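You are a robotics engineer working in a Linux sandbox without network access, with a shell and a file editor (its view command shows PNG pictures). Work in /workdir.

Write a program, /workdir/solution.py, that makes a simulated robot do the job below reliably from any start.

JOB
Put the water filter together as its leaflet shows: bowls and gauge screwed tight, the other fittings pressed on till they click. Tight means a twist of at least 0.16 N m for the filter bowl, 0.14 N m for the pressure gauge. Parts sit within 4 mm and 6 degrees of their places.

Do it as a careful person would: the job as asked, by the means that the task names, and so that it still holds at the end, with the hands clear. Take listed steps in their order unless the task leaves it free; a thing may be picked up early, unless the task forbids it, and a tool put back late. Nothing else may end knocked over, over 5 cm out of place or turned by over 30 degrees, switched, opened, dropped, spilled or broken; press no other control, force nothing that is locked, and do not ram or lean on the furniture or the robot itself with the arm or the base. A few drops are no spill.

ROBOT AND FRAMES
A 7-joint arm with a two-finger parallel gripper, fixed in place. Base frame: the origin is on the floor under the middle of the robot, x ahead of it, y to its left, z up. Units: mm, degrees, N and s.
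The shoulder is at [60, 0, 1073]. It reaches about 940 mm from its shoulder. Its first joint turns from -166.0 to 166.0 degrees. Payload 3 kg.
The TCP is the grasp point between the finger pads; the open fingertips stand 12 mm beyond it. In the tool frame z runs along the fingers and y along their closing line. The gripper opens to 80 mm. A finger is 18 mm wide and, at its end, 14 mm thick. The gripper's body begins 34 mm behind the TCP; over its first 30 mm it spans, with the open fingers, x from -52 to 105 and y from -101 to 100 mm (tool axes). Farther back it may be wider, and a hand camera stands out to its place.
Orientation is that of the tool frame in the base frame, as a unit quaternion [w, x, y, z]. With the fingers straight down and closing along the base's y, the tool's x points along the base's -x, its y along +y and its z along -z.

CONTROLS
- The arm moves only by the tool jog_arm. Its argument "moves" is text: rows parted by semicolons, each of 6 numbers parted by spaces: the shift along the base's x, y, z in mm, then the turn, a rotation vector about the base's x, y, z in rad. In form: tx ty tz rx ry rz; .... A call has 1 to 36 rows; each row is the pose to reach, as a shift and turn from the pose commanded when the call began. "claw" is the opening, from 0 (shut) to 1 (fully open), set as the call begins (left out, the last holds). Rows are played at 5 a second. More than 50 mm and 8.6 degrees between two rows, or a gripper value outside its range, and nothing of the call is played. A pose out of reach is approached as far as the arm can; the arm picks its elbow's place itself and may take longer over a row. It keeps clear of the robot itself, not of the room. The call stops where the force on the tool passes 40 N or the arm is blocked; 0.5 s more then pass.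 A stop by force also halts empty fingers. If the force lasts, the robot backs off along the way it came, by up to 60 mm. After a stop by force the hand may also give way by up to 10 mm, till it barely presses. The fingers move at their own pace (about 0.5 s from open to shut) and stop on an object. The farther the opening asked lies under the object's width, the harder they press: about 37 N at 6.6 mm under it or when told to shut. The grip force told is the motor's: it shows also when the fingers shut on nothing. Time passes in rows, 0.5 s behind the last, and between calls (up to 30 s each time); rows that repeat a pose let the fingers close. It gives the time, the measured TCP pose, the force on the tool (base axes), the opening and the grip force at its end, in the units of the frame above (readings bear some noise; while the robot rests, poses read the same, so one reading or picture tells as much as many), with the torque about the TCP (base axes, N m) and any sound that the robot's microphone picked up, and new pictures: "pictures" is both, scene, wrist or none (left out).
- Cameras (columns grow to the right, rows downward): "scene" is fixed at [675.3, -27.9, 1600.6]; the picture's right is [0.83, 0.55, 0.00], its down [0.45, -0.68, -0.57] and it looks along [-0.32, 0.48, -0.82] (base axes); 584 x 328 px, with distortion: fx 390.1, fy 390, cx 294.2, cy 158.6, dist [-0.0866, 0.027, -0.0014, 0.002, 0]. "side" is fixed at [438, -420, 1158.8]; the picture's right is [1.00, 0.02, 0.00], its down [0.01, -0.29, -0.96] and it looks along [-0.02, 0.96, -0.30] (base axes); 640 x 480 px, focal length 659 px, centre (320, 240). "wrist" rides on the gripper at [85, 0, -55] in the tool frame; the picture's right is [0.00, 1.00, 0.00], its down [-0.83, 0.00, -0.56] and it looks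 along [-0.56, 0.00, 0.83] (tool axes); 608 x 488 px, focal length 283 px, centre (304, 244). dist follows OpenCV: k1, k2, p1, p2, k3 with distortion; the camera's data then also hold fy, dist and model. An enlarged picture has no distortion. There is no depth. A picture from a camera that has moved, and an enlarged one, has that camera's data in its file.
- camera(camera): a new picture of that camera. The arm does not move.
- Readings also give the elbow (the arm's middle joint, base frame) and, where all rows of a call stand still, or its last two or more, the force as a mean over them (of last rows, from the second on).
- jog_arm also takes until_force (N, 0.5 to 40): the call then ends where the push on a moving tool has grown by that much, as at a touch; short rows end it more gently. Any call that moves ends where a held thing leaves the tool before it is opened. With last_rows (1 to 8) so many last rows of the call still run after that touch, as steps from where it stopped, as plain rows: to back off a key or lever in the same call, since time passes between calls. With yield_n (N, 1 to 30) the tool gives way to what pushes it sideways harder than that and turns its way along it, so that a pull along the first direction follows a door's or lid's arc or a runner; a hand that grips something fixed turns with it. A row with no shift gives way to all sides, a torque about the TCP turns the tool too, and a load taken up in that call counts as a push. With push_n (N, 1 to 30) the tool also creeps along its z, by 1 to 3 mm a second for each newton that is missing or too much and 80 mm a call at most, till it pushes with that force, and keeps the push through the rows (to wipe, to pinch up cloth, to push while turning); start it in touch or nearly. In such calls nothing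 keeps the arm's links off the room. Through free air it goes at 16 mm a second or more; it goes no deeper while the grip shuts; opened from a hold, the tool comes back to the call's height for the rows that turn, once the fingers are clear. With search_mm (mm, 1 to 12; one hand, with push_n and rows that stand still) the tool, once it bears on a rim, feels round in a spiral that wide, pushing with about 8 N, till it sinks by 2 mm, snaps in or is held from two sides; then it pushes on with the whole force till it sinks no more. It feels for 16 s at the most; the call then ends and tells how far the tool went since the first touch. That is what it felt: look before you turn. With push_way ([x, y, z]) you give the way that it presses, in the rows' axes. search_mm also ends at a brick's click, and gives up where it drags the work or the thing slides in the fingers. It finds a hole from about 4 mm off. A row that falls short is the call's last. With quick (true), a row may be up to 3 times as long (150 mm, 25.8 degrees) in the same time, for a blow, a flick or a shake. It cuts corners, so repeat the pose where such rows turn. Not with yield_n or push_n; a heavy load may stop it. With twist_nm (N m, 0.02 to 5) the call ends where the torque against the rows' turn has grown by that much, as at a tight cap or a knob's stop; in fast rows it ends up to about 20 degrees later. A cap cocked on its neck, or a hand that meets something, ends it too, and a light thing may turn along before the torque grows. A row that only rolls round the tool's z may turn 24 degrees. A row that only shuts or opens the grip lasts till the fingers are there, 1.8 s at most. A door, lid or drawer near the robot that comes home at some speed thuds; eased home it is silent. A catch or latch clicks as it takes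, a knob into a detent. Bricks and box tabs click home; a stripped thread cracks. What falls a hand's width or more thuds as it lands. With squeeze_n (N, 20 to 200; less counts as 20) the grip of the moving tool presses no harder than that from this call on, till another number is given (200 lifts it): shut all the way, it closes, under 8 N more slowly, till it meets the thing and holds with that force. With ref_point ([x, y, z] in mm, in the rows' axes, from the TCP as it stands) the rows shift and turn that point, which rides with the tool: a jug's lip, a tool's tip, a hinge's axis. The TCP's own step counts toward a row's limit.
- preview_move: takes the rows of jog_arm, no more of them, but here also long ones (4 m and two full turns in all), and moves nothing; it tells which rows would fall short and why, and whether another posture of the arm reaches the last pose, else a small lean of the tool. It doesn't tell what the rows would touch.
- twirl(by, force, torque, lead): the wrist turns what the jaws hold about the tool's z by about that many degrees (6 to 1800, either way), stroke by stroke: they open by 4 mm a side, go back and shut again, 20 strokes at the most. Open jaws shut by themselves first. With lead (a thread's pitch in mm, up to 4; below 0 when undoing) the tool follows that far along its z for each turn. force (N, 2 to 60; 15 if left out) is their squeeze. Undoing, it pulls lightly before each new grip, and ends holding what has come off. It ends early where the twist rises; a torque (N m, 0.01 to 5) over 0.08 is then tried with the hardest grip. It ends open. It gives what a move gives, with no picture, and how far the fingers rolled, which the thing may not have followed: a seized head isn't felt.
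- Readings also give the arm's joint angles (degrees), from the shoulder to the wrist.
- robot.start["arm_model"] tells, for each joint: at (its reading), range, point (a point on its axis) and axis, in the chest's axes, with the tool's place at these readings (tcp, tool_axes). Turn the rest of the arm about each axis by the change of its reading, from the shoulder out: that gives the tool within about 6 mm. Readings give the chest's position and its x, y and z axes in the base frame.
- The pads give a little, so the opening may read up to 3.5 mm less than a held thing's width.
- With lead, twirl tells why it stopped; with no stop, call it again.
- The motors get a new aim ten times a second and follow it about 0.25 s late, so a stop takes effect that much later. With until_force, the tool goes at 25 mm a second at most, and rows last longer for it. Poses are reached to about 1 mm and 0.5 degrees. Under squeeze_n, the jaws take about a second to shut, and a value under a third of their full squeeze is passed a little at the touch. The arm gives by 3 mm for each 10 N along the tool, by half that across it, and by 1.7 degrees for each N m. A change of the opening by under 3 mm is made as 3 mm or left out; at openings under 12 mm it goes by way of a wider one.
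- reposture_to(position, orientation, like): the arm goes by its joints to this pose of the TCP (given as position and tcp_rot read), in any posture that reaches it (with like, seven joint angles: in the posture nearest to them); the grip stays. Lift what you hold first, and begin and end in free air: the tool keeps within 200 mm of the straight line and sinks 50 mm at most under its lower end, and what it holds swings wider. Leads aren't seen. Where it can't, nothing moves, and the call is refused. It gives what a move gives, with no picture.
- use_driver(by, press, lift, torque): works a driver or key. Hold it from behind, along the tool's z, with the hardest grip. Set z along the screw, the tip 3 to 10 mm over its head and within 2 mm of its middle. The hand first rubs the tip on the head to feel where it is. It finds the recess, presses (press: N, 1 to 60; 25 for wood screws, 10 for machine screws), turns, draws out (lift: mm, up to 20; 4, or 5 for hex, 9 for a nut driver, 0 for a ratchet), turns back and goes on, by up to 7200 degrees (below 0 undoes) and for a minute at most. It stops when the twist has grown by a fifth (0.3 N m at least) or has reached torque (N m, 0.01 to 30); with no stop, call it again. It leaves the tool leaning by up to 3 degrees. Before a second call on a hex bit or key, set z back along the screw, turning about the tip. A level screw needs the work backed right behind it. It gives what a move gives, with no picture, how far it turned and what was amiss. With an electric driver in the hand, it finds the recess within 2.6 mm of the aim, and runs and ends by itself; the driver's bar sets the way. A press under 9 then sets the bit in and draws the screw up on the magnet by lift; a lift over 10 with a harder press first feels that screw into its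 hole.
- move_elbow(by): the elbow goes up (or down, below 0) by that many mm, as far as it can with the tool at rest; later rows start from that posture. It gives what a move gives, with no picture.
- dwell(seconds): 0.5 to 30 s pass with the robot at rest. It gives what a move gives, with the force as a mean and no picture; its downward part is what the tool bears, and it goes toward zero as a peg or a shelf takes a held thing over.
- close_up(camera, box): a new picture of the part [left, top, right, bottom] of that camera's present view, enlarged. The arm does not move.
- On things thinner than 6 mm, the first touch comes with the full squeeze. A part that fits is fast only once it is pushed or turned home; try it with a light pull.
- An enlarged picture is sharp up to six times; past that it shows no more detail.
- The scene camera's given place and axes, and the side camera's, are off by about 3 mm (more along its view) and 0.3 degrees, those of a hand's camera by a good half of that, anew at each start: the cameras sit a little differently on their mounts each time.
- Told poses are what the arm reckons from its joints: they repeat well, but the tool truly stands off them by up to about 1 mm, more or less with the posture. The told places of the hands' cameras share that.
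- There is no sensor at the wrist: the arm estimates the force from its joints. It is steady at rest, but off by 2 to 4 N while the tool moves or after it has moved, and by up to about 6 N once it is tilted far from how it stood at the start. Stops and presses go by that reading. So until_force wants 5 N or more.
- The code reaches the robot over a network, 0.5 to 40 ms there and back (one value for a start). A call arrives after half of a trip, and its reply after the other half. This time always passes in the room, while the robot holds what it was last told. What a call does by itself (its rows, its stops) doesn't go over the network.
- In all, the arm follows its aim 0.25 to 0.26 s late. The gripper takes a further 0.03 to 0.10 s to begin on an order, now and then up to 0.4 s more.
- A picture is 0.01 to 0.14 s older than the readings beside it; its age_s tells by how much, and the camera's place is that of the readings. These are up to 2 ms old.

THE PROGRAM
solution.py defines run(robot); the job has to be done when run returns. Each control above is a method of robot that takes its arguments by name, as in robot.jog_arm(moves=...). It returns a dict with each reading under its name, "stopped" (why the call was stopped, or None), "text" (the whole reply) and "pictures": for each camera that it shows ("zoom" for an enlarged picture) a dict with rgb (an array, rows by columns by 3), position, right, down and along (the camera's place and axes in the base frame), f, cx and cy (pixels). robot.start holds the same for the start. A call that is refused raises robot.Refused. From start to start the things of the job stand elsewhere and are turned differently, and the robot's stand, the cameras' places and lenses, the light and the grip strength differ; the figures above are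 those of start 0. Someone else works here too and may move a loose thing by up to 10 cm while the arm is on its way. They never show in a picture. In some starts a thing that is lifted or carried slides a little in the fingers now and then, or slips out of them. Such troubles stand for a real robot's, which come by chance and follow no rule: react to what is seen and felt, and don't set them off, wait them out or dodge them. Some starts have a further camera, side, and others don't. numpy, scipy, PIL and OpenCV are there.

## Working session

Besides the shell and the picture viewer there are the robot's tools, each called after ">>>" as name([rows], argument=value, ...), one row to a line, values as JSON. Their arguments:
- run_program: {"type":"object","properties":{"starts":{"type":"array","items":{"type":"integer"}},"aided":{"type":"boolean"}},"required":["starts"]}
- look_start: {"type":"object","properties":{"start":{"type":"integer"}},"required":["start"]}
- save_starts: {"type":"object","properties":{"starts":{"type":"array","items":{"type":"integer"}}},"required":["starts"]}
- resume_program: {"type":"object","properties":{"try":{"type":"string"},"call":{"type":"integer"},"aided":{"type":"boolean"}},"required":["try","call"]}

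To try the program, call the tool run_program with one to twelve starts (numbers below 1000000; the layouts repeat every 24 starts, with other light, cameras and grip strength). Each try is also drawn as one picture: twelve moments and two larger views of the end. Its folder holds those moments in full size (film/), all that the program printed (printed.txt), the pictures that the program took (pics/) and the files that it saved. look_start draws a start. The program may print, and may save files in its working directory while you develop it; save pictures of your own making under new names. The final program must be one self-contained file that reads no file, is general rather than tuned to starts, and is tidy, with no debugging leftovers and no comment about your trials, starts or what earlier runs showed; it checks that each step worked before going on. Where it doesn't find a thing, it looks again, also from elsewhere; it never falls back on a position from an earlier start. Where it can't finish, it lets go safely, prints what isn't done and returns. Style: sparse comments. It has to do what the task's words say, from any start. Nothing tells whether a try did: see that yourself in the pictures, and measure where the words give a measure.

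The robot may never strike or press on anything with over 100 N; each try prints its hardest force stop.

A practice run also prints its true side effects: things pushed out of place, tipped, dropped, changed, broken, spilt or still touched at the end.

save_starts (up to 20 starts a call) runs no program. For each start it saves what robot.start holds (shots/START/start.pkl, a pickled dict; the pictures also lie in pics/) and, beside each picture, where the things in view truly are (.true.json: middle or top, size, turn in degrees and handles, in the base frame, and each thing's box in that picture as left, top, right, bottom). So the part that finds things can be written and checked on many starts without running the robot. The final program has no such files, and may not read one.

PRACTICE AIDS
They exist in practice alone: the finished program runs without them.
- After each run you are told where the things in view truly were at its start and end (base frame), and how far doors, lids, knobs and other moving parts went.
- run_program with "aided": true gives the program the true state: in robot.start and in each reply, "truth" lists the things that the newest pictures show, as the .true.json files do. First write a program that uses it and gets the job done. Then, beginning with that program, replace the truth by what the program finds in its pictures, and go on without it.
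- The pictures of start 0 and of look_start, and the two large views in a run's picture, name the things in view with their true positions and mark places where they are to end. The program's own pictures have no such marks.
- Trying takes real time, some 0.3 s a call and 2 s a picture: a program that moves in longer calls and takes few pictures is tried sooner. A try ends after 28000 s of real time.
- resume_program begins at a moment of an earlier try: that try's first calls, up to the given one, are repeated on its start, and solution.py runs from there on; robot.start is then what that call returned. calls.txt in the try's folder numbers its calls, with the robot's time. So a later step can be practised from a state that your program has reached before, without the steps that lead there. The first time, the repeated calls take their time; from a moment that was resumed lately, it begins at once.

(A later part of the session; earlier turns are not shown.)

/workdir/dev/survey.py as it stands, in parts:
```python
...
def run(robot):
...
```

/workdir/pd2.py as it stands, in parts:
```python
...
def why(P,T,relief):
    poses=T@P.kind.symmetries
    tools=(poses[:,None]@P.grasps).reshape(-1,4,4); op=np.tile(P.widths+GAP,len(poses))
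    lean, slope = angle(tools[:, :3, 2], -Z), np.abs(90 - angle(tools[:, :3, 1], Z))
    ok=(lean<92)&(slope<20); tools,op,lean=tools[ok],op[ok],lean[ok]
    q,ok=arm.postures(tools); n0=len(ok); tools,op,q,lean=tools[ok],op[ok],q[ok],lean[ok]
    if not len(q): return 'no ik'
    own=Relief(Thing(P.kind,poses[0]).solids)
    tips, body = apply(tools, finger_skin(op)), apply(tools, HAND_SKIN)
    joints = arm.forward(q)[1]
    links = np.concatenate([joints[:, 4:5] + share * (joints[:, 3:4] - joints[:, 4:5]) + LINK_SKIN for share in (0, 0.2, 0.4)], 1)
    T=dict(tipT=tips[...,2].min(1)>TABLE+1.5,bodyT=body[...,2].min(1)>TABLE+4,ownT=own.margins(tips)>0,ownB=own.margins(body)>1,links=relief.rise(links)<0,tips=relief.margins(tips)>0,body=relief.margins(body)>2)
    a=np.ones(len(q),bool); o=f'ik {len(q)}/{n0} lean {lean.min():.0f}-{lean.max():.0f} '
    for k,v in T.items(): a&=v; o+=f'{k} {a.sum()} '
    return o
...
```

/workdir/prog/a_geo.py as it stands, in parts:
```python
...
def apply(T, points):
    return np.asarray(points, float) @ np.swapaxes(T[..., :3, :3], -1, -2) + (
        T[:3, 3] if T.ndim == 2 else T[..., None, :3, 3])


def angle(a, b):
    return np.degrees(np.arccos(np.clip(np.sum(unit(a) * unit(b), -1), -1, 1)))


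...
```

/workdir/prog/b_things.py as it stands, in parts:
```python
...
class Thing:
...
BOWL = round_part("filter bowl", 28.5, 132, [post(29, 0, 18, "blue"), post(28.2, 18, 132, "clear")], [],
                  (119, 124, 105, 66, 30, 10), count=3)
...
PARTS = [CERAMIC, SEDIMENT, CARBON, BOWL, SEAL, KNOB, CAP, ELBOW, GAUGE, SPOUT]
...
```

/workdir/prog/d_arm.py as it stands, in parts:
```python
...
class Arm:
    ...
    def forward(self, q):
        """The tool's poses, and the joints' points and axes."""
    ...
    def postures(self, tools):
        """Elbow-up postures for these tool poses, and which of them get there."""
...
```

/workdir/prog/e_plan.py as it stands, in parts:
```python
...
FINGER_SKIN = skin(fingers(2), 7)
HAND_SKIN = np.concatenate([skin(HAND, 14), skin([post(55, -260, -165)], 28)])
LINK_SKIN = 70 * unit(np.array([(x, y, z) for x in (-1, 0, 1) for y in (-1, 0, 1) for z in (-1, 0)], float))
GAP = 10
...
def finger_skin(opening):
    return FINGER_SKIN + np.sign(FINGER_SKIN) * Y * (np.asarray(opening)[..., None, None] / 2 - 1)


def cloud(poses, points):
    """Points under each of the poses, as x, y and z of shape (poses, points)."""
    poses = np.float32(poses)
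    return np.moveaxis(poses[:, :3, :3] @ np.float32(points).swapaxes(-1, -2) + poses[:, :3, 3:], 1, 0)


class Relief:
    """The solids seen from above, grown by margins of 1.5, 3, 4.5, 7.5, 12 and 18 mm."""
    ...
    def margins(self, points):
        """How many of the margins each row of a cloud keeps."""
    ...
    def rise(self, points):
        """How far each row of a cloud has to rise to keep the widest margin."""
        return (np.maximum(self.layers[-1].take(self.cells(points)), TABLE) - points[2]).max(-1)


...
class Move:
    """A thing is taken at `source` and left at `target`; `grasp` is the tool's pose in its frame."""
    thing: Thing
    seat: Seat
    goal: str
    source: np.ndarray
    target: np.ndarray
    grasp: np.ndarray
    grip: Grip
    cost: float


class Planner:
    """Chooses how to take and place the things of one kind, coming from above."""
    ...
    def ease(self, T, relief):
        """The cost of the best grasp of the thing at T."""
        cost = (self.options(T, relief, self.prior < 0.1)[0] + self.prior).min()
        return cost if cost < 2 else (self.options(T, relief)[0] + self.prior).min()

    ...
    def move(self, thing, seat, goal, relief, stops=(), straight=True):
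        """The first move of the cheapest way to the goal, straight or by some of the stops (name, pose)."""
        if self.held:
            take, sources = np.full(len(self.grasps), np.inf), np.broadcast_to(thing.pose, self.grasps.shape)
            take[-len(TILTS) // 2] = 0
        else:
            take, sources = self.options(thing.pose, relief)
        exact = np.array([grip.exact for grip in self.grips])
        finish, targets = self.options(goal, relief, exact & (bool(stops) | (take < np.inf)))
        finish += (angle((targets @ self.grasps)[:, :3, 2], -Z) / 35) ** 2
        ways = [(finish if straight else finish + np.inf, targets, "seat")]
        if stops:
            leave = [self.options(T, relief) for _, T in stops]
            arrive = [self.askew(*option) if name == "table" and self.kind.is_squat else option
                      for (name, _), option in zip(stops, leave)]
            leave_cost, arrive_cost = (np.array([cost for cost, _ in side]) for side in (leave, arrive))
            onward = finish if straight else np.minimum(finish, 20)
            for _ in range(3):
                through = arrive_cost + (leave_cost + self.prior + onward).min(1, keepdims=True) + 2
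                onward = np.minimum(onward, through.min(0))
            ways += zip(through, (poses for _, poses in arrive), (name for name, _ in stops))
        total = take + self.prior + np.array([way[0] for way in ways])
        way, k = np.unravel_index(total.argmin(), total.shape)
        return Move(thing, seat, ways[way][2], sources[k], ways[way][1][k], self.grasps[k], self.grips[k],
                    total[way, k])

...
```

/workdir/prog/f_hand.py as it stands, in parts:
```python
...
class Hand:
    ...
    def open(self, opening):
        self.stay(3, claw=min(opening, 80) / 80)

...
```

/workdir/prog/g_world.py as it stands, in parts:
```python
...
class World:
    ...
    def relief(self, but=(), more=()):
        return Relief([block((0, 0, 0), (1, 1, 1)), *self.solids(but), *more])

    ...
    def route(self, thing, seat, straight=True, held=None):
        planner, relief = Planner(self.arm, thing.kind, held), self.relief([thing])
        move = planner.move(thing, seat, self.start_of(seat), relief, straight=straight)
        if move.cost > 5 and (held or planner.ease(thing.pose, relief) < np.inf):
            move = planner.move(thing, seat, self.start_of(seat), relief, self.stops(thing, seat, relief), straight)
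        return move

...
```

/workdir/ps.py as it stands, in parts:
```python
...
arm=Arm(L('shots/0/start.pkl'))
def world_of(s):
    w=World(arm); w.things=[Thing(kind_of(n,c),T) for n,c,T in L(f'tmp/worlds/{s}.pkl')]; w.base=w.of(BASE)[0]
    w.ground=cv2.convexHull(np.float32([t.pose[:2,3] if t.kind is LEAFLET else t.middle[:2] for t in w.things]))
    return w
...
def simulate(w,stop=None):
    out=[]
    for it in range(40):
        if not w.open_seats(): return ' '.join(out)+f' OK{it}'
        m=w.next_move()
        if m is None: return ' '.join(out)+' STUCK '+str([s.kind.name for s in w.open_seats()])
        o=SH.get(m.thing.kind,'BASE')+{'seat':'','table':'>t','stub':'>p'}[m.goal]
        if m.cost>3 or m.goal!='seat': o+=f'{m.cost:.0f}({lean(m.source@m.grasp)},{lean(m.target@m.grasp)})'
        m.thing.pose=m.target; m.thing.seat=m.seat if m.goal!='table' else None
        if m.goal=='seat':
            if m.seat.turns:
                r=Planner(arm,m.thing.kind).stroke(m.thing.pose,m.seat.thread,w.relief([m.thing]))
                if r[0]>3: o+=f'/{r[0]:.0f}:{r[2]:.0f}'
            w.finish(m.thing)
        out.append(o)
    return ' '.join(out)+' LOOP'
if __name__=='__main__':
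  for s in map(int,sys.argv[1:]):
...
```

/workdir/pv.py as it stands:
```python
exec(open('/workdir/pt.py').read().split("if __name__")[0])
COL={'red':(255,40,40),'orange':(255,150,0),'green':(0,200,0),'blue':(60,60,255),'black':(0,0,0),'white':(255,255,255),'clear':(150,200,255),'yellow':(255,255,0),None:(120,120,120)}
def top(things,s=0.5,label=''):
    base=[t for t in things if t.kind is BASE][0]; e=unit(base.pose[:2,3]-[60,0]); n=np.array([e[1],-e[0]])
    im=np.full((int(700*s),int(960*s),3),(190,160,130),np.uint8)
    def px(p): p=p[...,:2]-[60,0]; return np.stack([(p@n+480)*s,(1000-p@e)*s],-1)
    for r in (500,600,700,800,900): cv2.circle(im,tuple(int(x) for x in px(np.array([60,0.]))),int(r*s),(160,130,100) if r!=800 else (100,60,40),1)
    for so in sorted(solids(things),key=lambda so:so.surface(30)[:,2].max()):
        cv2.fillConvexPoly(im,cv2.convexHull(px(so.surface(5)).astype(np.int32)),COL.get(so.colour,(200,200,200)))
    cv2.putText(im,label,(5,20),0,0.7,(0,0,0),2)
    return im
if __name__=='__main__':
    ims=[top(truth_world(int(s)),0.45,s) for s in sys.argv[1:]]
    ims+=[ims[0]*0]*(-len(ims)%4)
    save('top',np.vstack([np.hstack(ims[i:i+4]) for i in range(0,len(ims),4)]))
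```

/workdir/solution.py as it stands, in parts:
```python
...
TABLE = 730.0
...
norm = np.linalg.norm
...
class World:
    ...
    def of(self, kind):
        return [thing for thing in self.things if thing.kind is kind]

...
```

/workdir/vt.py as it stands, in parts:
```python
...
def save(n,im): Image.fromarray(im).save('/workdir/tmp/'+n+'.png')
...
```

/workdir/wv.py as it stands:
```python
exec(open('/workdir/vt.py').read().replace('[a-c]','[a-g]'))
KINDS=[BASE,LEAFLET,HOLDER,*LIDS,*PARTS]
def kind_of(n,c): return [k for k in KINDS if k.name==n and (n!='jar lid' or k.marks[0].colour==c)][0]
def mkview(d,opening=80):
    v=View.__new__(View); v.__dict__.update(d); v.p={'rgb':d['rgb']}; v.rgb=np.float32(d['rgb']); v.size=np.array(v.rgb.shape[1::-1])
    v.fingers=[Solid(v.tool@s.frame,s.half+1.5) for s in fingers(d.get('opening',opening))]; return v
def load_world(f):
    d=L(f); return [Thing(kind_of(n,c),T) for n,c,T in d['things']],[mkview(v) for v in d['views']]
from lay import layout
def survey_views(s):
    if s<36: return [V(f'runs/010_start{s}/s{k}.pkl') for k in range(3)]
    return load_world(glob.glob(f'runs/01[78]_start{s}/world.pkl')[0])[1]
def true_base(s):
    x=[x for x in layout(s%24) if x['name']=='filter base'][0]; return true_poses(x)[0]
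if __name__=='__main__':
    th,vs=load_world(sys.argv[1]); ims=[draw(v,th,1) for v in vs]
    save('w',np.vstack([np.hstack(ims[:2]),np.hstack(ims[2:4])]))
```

```bash
cd /workdir; export OMP_NUM_THREADS=1
cat > inc.py <<'EOF'
def include(f): exec(open('/workdir/'+f).read().rsplit('\nif __name__',1)[0],globals())
EOF
python3 -c "
exec(open('inc.py').read()); include('ps.py'); print(len(FINGER_SKIN),len(HAND_SKIN))
import cProfile,pstats
cProfile.run('print(simulate(world_of(1)))','tmp/prof'); pstats.Stats('tmp/prof').sort_stats('cumtime').print_stats(16)" | cut -c1-150 | grep -v '^$'
```

```text
297 1095
s s s W K O B B>t7(0,0) B4(52,37) B>t7(0,0) B4(45,44) G/6:38 kn cap>t8(7,7) cap6(30,29) E>t12(2,2) E>t9(30,45) E>t5(7,7) E3(22,22) sp OK20
Sun Dec 27 23:40:03 2026    tmp/prof
         11116300 function calls in 26.609 seconds
   Ordered by: cumulative time
   List reduced from 242 to 16 due to restriction <16>
   ncalls  tottime  percall  cumtime  percall filename:lineno(function)
        1    0.000    0.000   26.612   26.612 {built-in method builtins.exec}
        1    0.000    0.000   26.612   26.612 <string>:1(<module>)
        1    0.004    0.004   26.611   26.611 <string>:9(simulate)
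       20    0.011    0.001   24.634    1.232 <string>:1061(next_move)
      731    0.268    0.000   23.491    0.032 <string>:757(costs)
       26    0.001    0.000   23.052    0.887 <string>:1024(route)
      723    0.015    0.000   21.669    0.030 <string>:783(options)
       38    0.008    0.000   20.197    0.531 <string>:803(move)
      731    1.589    0.002   14.579    0.020 <string>:643(postures)
    10956    6.695    0.001   10.483    0.001 <string>:631(forward)
     1453    0.226    0.000    7.563    0.005 <string>:771(crowding)
     6400    1.444    0.000    4.571    0.001 <string>:717(margins)
    79786    2.038    0.000    2.038    0.000 {method 'reduce' of 'numpy.ufunc' objects}
      775    0.228    0.000    2.022    0.003 <string>:698(__init__)
```

```bash
cd /workdir; export OMP_NUM_THREADS=1
sed -i 's/keepdims=True) + 2$/keepdims=True) + 3/' prog/e_plan.py; sed -i 's/if move.cost > 5 and/if move.cost > 5.5 and/' prog/g_world.py
(timeout 560 python3 ps.py $(seq 0 11) > tmp/p1.txt 2>&1 &  timeout 560 python3 ps.py $(seq 12 23) > tmp/p2.txt 2>&1; wait); cat tmp/p1.txt tmp/p2.txt | cut -c1-260
```

```text
0 23s s s s O K W B>t7(7,7) B4(45,44) B>t8(39,52) B B>t11(14,0) B4(45,45) G/5:52 kn cap4(22,22) E>t11(45,30) E>t6(7,7) E sp OK19
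1 22s s s s W K O B B>t8(0,0) B4(52,37) B>t8(0,0) B4(45,44) G/6:38 kn cap9(22,22) E>t14(2,2) E>t10(30,45) E>t6(7,7) E3(22,22) sp OK19
2 23s s s s K O W B4(52,37) B>t6(7,82) B B>t8(0,0) B4(52,37) G/8:45 kn cap11(22,22) STUCK ['inlet elbow']
3 21s s s s O K>t5(37,37) K W B B4(52,37) B>t12(15,0) B4(45,44) G/4:52 kn cap5(22,22) E>t10(22,52) E>t6(7,7) E sp OK18
4 23s s s s3(7,7) B>t14(15,75) W K O B B>t8(0,0) B4(52,37) B>t9(7,7) B4(52,37) G/5:45 kn cap6(22,22) E>t13(2,2) E>t9(30,45) E>t6(7,7) E sp OK20
5 23s s s s W O K B>t6(30,60) B B>t8(0,0) B4(52,37) B8(53,37) G/6:52 kn cap4(22,22) E>t10(45,30) E>t6(7,7) E sp OK18
6 26s s s s O K W B>t6(0,0) B3(52,37) B>t7(0,0) B4(52,37) B>t8(0,0) B3(52,37) G/6:30 kn cap5(22,22) E>t13(44,30) E>t6(7,7) E3(22,22) sp OK19
7 24s s s s kn>t4(15,15) O K W B4(52,37) B4(52,37) B>t9(15,0) B3(52,37) G/5:52 kn cap7(29,30) E>t13(2,2) E>t9(30,45) E>t6(7,7) E sp OK19
8 23s s s s4(0,0) W B>t9(7,7) O K B4(45,44) B6(29,60) B>t6(15,75) B G/7:52 kn cap4(22,22) E>t14(0,0) E>t10(30,45) E>t6(7,7) E3(30,30) sp OK19
9 25s s s s4(15,14) O W K B>t7(22,67) B B>t8(0,0) B4(52,37) B>t10(7,7) B4(52,37) G/7:52 kn cap>t9(22,22) cap4(22,22) E>t12(37,37) E>t7(7,7) E4(22,22) sp OK20
10 21s s s s W K O B4(52,37) B>t8(0,0) B4(52,37) B5(44,44) G/4:52 kn cap8(30,29) E>t11(29,45) E>t6(7,7) E3(22,22) sp OK17
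11 24s s s s B>t10(0,0) O kn>t4(15,15) K E>t25(5,5) W B4(45,45) B>t7(7,82) B B>t7(0,0) B4(45,45) G/4:52 kn cap7(22,22) E>t9(30,45) E>t6(7,7) E sp OK21
12 30s s s s K W O B>t7(0,0) B3(52,37) B>t8(0,0) B4(52,37) B>t8(7,7) B3(52,37) G4(15,15)/7:45 kn cap4(22,22) E>t14(9,9) E>t10(30,45) E>t6(7,7) E3(22,22) sp OK20
13 26s s s s O>t4(22,22) O W K B4(52,37) G>t8(22,22) B5(52,37) B>t9(16,82) B G/4:52 kn cap4(22,22) E>t10(30,45) E>t6(7,7) E sp OK19
14 35s s s s O W K B>t8(7,7) B>t9(0,0) cap>t9(0,0) B4(45,44) B4(45,44) B>t8(0,0) B4(45,44) G/7:45 kn cap6(22,22) E>t10(30,45) E>t6(7,7) E3(30,29) sp OK20
15 179s s s W>t3(7,7) s W O K3(30,29) B B B>t8(7,7) B4(52,37) G4(7,7)/inf:0 E>t24(2,2) cap>t23(0,0) E>t23(0,0) E>t23(0,0) E>t23(0,0) E>t23(0,0) E>t23(0,0) E>t23(0,0) E>t23(0,0) E>t23(0,0) E>t23(0,0) E>t23(0,0) E>t23(0,0) E>t23(0,0) E>t23(0,0) E>t23(0,0) E>t23(
16 24s s s s4(30,29) O K W B>t6(15,75) B B>t9(0,0) B4(52,37) B>t9(21,75) B G/4:52 kn cap6(22,22) E>t10(22,52) E>t6(7,7) E sp OK19
17 27s s s s6(0,0) K E>t15(9,9) W O B4(52,37) B>t9(7,82) B B>t9(0,0) B4(52,37) G/7:52 kn cap8(22,22) E>t10(22,52) E>t6(7,7) E sp OK19
18 14s s s s W O K B4(52,37) B5(45,45) B>t9(0,0) B4(45,45) G/5:52 kn cap5(30,30) E>t10(30,45) E>t6(7,7) E3(22,22) sp OK17
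19 5s s s s W O K B B>t6(15,75) B STUCK ['filter bowl']
20 12s s s O>t3(0,0) s O W K B>t6(0,0) B3(52,37) B4(52,37) STUCK ['filter bowl']
21 23s s s s K O W B>t6(15,75) B B>t7(7,82) B B>t8(26,67) B G/7:45 kn cap6(30,29) E>t13(0,0) E>t10(30,45) E>t6(7,7) E sp OK20
22 10s s s s O W K B>t8(0,0) B3(52,37) B>t9(0,0) B4(52,37) STUCK ['filter bowl']
23 16s s s s W O K B4(52,37) B5(45,45)/4:60 B>t9(0,0) B4(45,45) G/4:52 kn cap4(22,22) E>t10(22,52) E>t6(7,7) E sp OK17
```

```bash
cd /workdir; export OMP_NUM_THREADS=1
python3 - <<'EOF'
p='prog/e_plan.py'; s=open(p).read()
s=s.replace('''    """A thing is taken at `source` and left at `target`; `grasp` is the tool's pose in its frame."""''','''    """A thing is taken at `source` and let go at `target`, to end at `rest`; `grasp` is the tool in its frame."""''')
s=s.replace('''    goal: str
    source: np.ndarray
''','''    goal: str
    rest: np.ndarray
    source: np.ndarray
''')
s=s.replace('''ways = [(finish if straight else finish + np.inf, targets, "seat")]''','''ways = [(finish if straight else finish + np.inf, targets, ("seat", goal))]''')
s=s.replace("ways += zip(through, (poses for _, poses in arrive), (name for name, _ in stops))","ways += zip(through, (poses for _, poses in arrive), stops)")
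s=s.replace("return Move(thing, seat, ways[way][2], sources[k]","return Move(thing, seat, *ways[way][2], sources[k]")
open(p,'w').write(s)
p='ps.py'; s=open(p).read()
s=s.replace("m.thing.pose=m.target;","m.thing.pose=m.rest;")
open(p,'w').write(s)
EOF
cat > pv2.py <<'EOF'
exec(open('inc.py').read()); include('ps.py')
src=open('pv.py').read(); exec(src[src.index('COL='):src.index('if __name__==')])
def solids(things): return [s for t in things for s in t.solids]
def why(P,T,relief):
    poses=T@P.kind.symmetries
    tools=(poses[:,None]@P.grasps).reshape(-1,4,4); op=np.tile(P.widths+GAP,len(poses))
    lean, slope = angle(tools[:, :3, 2], -Z), np.abs(90 - angle(tools[:, :3, 1], Z))
    ok=(lean<92)&(slope<20); tools,op,lean=tools[ok],op[ok],lean[ok]
    q,ok=arm.postures(tools); n0=len(ok); tools,op,q,lean=tools[ok],op[ok],q[ok],lean[ok]
    if not len(q): return 'no ik'
    own=Relief(Thing(P.kind,poses[0]).solids)
    tips, body = cloud(tools, finger_skin(op)), cloud(tools, HAND_SKIN)
    joints = arm.forward(q)[1]
    links = np.concatenate([joints[:, 4:5] + share * (joints[:, 3:4] - joints[:, 4:5]) + LINK_SKIN for share in (0, 0.2, 0.4)], 1).transpose(2,0,1)
    T=dict(tipT=tips[2].min(1)>TABLE+1.5,bodyT=body[2].min(1)>TABLE+4,ownT=own.margins(tips)>0,ownB=own.margins(body)>1,links=relief.rise(links)<0,tips=relief.margins(tips)>0,body=relief.margins(body)>2)
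    a=np.ones(len(q),bool); o=f'ik {len(q)}/{n0} lean {lean.min():.0f}-{lean.max():.0f} '
    for k,v in T.items(): a&=v; o+=f'{k} {a.sum()} '
    return o
if __name__=='__main__':
    ims=[]
    for s in map(int,sys.argv[1:]):
        w=world_of(s); ims.append(top(w.things,0.6,str(s)))
        for t in w.of(BOWL):
            P=Planner(arm,BOWL); r=[round(norm(apply(t.pose,(0,0,z))[:2]-[60,0])) for z in (0,132)]
            if max(r)>800: print(s,r,'%.1f %.1f'%(P.ease(t.pose,w.relief([t])),P.ease(t.pose,w.relief(w.of(*PARTS)))),why(P,t.pose,w.relief(w.of(*PARTS))))
    save('top',np.hstack(ims))
EOF
python3 pv2.py 19 20 22
```

```text
19 [762, 851] inf inf ik 12/468 lean 0-27 tipT 12 bodyT 12 ownT 5 ownB 5 links 5 tips 1 body 0 
20 [895, 829] inf inf ik 62/468 lean 15-68 tipT 62 bodyT 42 ownT 27 ownB 19 links 19 tips 0 body 0 
22 [824, 876] inf inf ik 3/468 lean 15-17 tipT 3 bodyT 3 ownT 0 ownB 0 links 0 tips 0 body 0 
22 [741, 847] 1.9 1.6 ik 32/468 lean 0-27 tipT 32 bodyT 32 ownT 25 ownB 20 links 20 tips 20 body 20 
```

View /workdir/tmp/top.png

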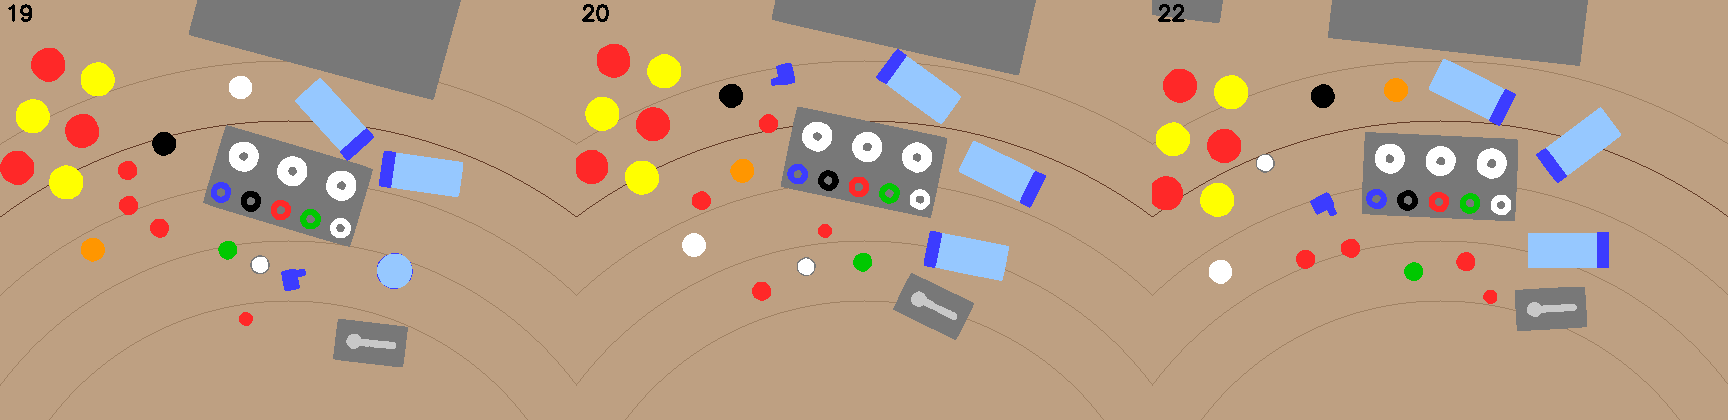

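```bash
cd /workdir && ls && wc -l prog/*.py && cat prog/a_geo.py prog/b_things.py
```

```text
__pycache__
an.py
build.sh
col.py
dev
geo1.py
geo2.py
inc.py
lay.py
m.py
mk.sh
mont.py
pd.py
pd2.py
pics
prog
ps.py
pt.py
pv.py
pv2.py
runs
shots
solution.py
src
start0
t1.py
t2.py
t3.py
t4.py
t5.py
t6.py
t7.py
t8.py
t9.py
tmp
vt.py
wv.py
  134 prog/a_geo.py
  177 prog/b_things.py
  303 prog/c_vision.py
   52 prog/d_arm.py
  179 prog/e_plan.py
  102 prog/f_hand.py
  131 prog/g_world.py
 1078 total
"""Puts the water filter together, finding everything with the wrist camera.

Lengths are in mm. A pose is a 4x4 matrix; a part's frame lies in the middle of
its open end, with z along its axis.
"""
from dataclasses import dataclass, field, replace
from functools import cached_property

import cv2
import numpy as np
from scipy.ndimage import maximum_filter1d
from scipy.spatial.transform import Rotation, Slerp

TABLE = 730.0
X, Y, Z = np.eye(3)
inv = np.linalg.inv
norm = np.linalg.norm


# ---------------------------------------------------------------- geometry

def unit(v):
    return v / (norm(v, axis=-1, keepdims=True) + 1e-12)


def rotation(vector):
    return Rotation.from_rotvec(vector).as_matrix()


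def rotvec(R):
    return Rotation.from_matrix(R).as_rotvec()


def pose(R, p):
    R, p = np.asarray(R, float), np.asarray(p, float)
    T = np.zeros(np.broadcast_shapes(R.shape[:-2], p.shape[:-1]) + (4, 4))
    T[..., :3, :3], T[..., :3, 3], T[..., 3, 3] = R, p, 1
    return T


def shift(x=0.0, y=0.0, z=0.0):
    return pose(np.eye(3), np.stack(np.broadcast_arrays(x, y, z), -1))


def turn(axis, degrees):
    return pose(rotation(np.radians(degrees)[..., None] * axis), np.zeros(3))


def apply(T, points):
    return np.asarray(points, float) @ np.swapaxes(T[..., :3, :3], -1, -2) + (
        T[:3, 3] if T.ndim == 2 else T[..., None, :3, 3])


def angle(a, b):
    return np.degrees(np.arccos(np.clip(np.sum(unit(a) * unit(b), -1), -1, 1)))


def heading(v):
    return np.degrees(np.arctan2(v[1], v[0]))


def apart(A, B):
    """The distance and the angle between poses."""
    return (norm(A[..., :3, 3] - B[..., :3, 3], axis=-1),
            np.degrees(norm(rotvec(A[..., :3, :3] @ np.swapaxes(B[..., :3, :3], -1, -2)), axis=-1)))


def tool_pose(reading):
    w, x, y, z = reading["tcp_rot"]
    return pose(Rotation.from_quat([x, y, z, w]).as_matrix(), reading["position"])


DOWN = turn(Y, 180)


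@dataclass(eq=False)
class Solid:
    """A box, or a cylinder along its z."""
    frame: np.ndarray
    half: np.ndarray
    is_round: bool = False
    colour: str = None
    rims: bool = True

    def moved(self, T):
        return Solid(T @ self.frame, self.half, self.is_round, self.colour, self.rims)

    def entry(self, origins, ways):
        """How far along each ray the solid begins; inf for a miss."""
        R = self.frame[:3, :3]
        o, d = (origins - self.frame[:3, 3]) @ R / self.half, ways @ R / self.half + 1e-12
        o, d = np.broadcast_arrays(o, d)
        near, far = (-np.sign(d) - o) / d, (np.sign(d) - o) / d
        if self.is_round:
            a, b, c = ((u[..., :2] * v[..., :2]).sum(-1) for u, v in ((d, d), (o, d), (o, o)))
            square = b * b - a * (c - 1)
            root = np.sqrt(np.abs(square)) * np.sign(square)
            near[..., :2], far[..., :2] = ((-b - root) / a)[..., None], ((-b + root) / a)[..., None]
        near, far = near.max(-1), far.min(-1)
        return np.where((near < far) & (far > 0), near, np.inf)

    def surface(self, step):
        sides = [np.linspace(-1, 1, int(2 * h / step) + 2) for h in self.half]
        grid = np.stack(np.meshgrid(*sides), -1).reshape(-1, 3)
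        grid = grid[np.abs(grid).max(1) > 0.999]
        if self.is_round:
            grid[:, :2] = unit(grid[:, :2]) * np.abs(grid[:, :2]).max(1, keepdims=True)
        return apply(self.frame, grid * self.half)


def rod(radius, start, end, colour=None, rims=True):
    start, end = np.array(start, float), np.array(end, float)
    z = unit(end - start)
    x = unit(np.cross(z, X if abs(z[1]) > 0.9 else Y))
    frame = pose(np.stack([x, np.cross(z, x), z], 1), (start + end) / 2)
    return Solid(frame, np.array([radius, radius, norm(end - start) / 2]), True, colour, rims)


def post(radius, low, high, colour=None, x=0, y=0):
    return rod(radius, (x, y, low), (x, y, high), colour)


def block(low, high):
    low, high = np.array(low, float), np.array(high, float)
    return Solid(shift(*(low + high) / 2), np.abs(high - low) / 2)


def border(block_, colour):
    """The edges of a block's top, each as start, end, outward way and the colour inside."""
    corners = apply(block_.frame, block_.half * [(-1, -1, 1), (1, -1, 1), (1, 1, 1), (-1, 1, 1)])
    return [(a, b, unit(np.cross(b - a, block_.frame[:3, 2])), colour)
            for a, b in zip(corners, np.roll(corners, -1, 0))]


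# ---------------------------------------------------------------- the things

@dataclass(eq=False)
class Kind:
    """A thing's shape. It is spotted by its marks, foremost the first; the rest helps in close views."""
    name: str
    marks: list
    details: list = field(default_factory=list)
    rests: list = field(default_factory=lambda: [UPRIGHT])
    edges: list = field(default_factory=list)
    count: int = 1
    is_round: bool = False
    reversible: bool = False
    slack: float = 3.0
    sure: float = 0.4
    headings: int = 24
    grips: list = field(default_factory=list)

    @property
    def solids(self):
        return self.marks + self.details

    @cached_property
    def middle(self):
        spans = [apply(solid.frame, [-solid.half, solid.half]) for solid in self.solids]
        return (np.min(spans, (0, 1)) + np.max(spans, (0, 1))) / 2

    @property
    def is_squat(self):
        return self.middle[2] < 20

    @cached_property
    def symmetries(self):
        if not self.is_round:
            return UPRIGHT[None]
        spins = turn(Z, np.arange(24) * 15)
        flip = shift(*2 * self.middle) @ DOWN
        return np.concatenate([spins, flip @ spins]) if self.reversible else spins


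@dataclass(eq=False)
class Grip:
    """A spot to close the fingers on, along the frame's y."""
    frame: np.ndarray
    width: float
    cost: float = 0.0
    exact: bool = True


@dataclass(eq=False)
class Thing:
    kind: Kind
    pose: np.ndarray
    seat: "Seat" = None

    @property
    def solids(self):
        return [solid.moved(self.pose) for solid in self.kind.solids]

    @property
    def middle(self):
        return apply(self.pose, self.kind.middle)


UPRIGHT = np.eye(4)


def round_part(name, radius, height, marks, details, levels, count=1, reversible=False):
    rests = [UPRIGHT, shift(z=radius) @ turn(Y, 90)] + [shift(z=height) @ DOWN] * (not reversible)
    grips = [Grip(shift(z=level), 2 * radius, 0.4 * rank) for rank, level in enumerate(levels)]
    return Kind(name, marks, details, rests, count=count, is_round=True, reversible=reversible, grips=grips)


def cartridge(name, colour):
    return round_part(name, 19, 95, [post(19, 0, 95, colour)], [], (79, 85, 68, 48), reversible=True)


def fitting(name, radius, height, colour):
    details = [post(radius - 1.5, height - 1.5, height, colour), BORE]
    return round_part(name, radius, height, [post(radius, 0, height - 1.5, colour)], details, (height - 8, height - 11))


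BORE = post(6.5, -0.2, 0.2, "dark")
SEAL = round_part("seal", 15, 12, [post(15, 0, 12, "red")], [], (11.5, 13.5, 6), count=3, reversible=True)
SEDIMENT = cartridge("sediment cartridge", "white")
CARBON = cartridge("carbon cartridge", "black")
CERAMIC = cartridge("ceramic cartridge", "orange")
BOWL = round_part("filter bowl", 28.5, 132, [post(29, 0, 18, "blue"), post(28.2, 18, 132, "clear")], [],
                  (119, 124, 105, 66, 30, 10), count=3)
GAUGE = round_part("pressure gauge", 15, 28, [post(13, 27.8, 28.3, "white"), post(15, 0, 24, "black")],
                   [post(15.1, 24, 26.5), BORE], (17, 21, 14))
KNOB = fitting("tap knob", 15, 24, "green")
CAP = fitting("drain cap", 11, 20, "red")
ELBOW = Kind("inlet elbow", [post(12, 0, 30.5, "blue"), rod(5, (11, 0, 24), (26, 0, 24), "blue")],
             [post(10.5, 30.5, 32, "blue")],
             [shift(z=12) @ turn(Y, 17) @ turn(X, side) for side in (90, -90)] + [UPRIGHT],
             grips=[Grip(turn(Z, skew) @ shift(7, 0, 21) @ turn(Z, side), 38, exact=not skew)
                    for skew in (0, 17, -17) for side in (90, -90)]
             + [Grip(shift(z=16) @ turn(X, side) @ turn(Z, flip), 32, 0.5, exact=False)
                for side in (90, -90) for flip in (0, 180)])
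ARCH = [(0, 0, 115), (3.4, 0, 128), (12.5, 0, 137), (25, 0, 140.5),
        (40, 0, 140.5), (52.5, 0, 137), (61.6, 0, 128), (65, 0, 115)]
SPOUT = Kind("spout",
             [post(12, 27.5, 28.5, "steel")] + [rod(5.2, a, b, "steel", rims=False) for a, b in zip(ARCH, ARCH[1:])],
             [post(12, 0, 27.5, "mirror"), rod(5.2, (0, 0, 28.5), ARCH[0], "mirror", rims=False),
              rod(5.2, ARCH[-1], (65, 0, 96), "mirror", rims=False)],
             [shift(z=11.5)] + [shift(z=12) @ turn(X, side) for side in (93, -93)],
             headings=72,
             grips=[Grip(shift(z=level) @ turn(Z, way + side), width, exact=not way)
                    for level, way, width in ((115, 0, 10.4), (60, 90, 10.4)) for side in (0, 180)])
HOLDER = Kind("spout holder", [], [block((-30, -33, 0), (85, 33, 11)), post(6, 11, 25)])

DECK, NECK, FRONT_ROW, BACK_ROW = 32.0, 48.0, -42.0, 26.0
STUBS = {"green": 52, "red": 0, "blue": -104, "black": -52, "white": 104}
POSTS = {"white": -85, "black": 0, "orange": 85}
BASE = Kind("filter base",
            [post(16.4, DECK, DECK + 0.5, colour, x, FRONT_ROW) for colour, x in STUBS.items()]
            + [post(24.25, DECK, NECK - 1.5, "white", x, BACK_ROW) for x in POSTS.values()],
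            [post(6.2, DECK, DECK + 14, None, x, FRONT_ROW) for x in STUBS.values()]
            + [post(6.5, DECK, 80, None, x, BACK_ROW) for x in POSTS.values()]
            + [block((-127, -67, 0), (127, 67, DECK))],
            edges=[edge for colour, x in POSTS.items()
                   for edge in border(block((x - 20, -16.2, DECK), (x + 20, -7.2, DECK + 0.5)), colour)],
            slack=6, headings=90,
            grips=[Grip(shift(0, BACK_ROW, NECK - 1) @ turn(Z, side), 48.5) for side in (0, 180)])


@dataclass(eq=False)
class Seat:
    """A part's place on the base. Its post begins `lead_in` above that, its thread `thread` above."""
    kind: Kind
    place: np.ndarray
    lead_in: float
    thread: float = 0.0
    turns: float = 0.0
    clicks: bool = False


def front_seat(kind, colour, heading=0, **how):
    return Seat(kind, shift(STUBS[colour], FRONT_ROW, DECK) @ turn(Z, heading), 14, **how)


STEPS = [
    [Seat(SEAL, shift(x, BACK_ROW, NECK), 32) for x in POSTS.values()],
    [Seat(kind, shift(x, BACK_ROW, NECK + 12), 20) for kind, x in zip((SEDIMENT, CARBON, CERAMIC), POSTS.values())],
    [Seat(BOWL, shift(x, BACK_ROW, DECK), 123, thread=8, turns=2) for x in sorted(POSTS.values(), key=abs)],
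    [front_seat(GAUGE, "black", thread=6, turns=3)],
    [front_seat(KNOB, "green", clicks=True), front_seat(CAP, "red", clicks=True),
     front_seat(ELBOW, "blue", 180, clicks=True)],
    [front_seat(SPOUT, "white", clicks=True)],
]
SEATS = [seat for step in STEPS for seat in step]
PARTS = [CERAMIC, SEDIMENT, CARBON, BOWL, SEAL, KNOB, CAP, ELBOW, GAUGE, SPOUT]

LEAN = shift(z=5) @ turn(X, 61)
LEAFLET = Kind("leaflet", [Solid(LEAN @ shift(195, 12, -1), np.array([10, 10, 1]), colour="white")],
               [block((-210, 0, -3), (210, 297, 0)).moved(LEAN), block((-210, 20, 0), (210, 193, 25))],
               edges=[edge for k, edge in enumerate(border(block((-210, 0, -3), (210, 90, 0)).moved(LEAN), "white"))
                      if k != 2],
               count=2, slack=7, sure=0.65, headings=180)
LIDS = [Kind("jar lid", [post(27.5, 0, 16, colour)], count=8, is_round=True) for colour in ("red", "yellow")]


def fingers(opening):
    """Solids that cover the two fingers, in the tool's frame."""
    pad = block((-9, 0, -7), (9, 14, 12))
    shank = block((-10.5, -7, -12), (10.5, 7, 10)).moved(shift(y=13, z=-13) @ turn(X, 35))
    root = block((-11, 8, -34), (11, 27, -18))
    return [solid.moved(turn(Z, side) @ shift(y=opening / 2)) for side in (0, 180) for solid in (pad, shank, root)]


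HAND = [block((-21, -102, -55), (21, 102, -34)), block((-26, -102, -78), (26, 102, -55)),
        block((-31, -96, -105), (31, 96, -78)), block((-52, -17, -82), (-29, 17, -40)),
        block((-15, -15, -12), (15, 15, 12)).moved(shift(93, 0, -66) @ turn(Y, -34)),
        rod(7, (30, 0, -93), (84, 0, -71)), post(45, -165, -105), block((-40, -90, -146), (40, -30, -106))]
```

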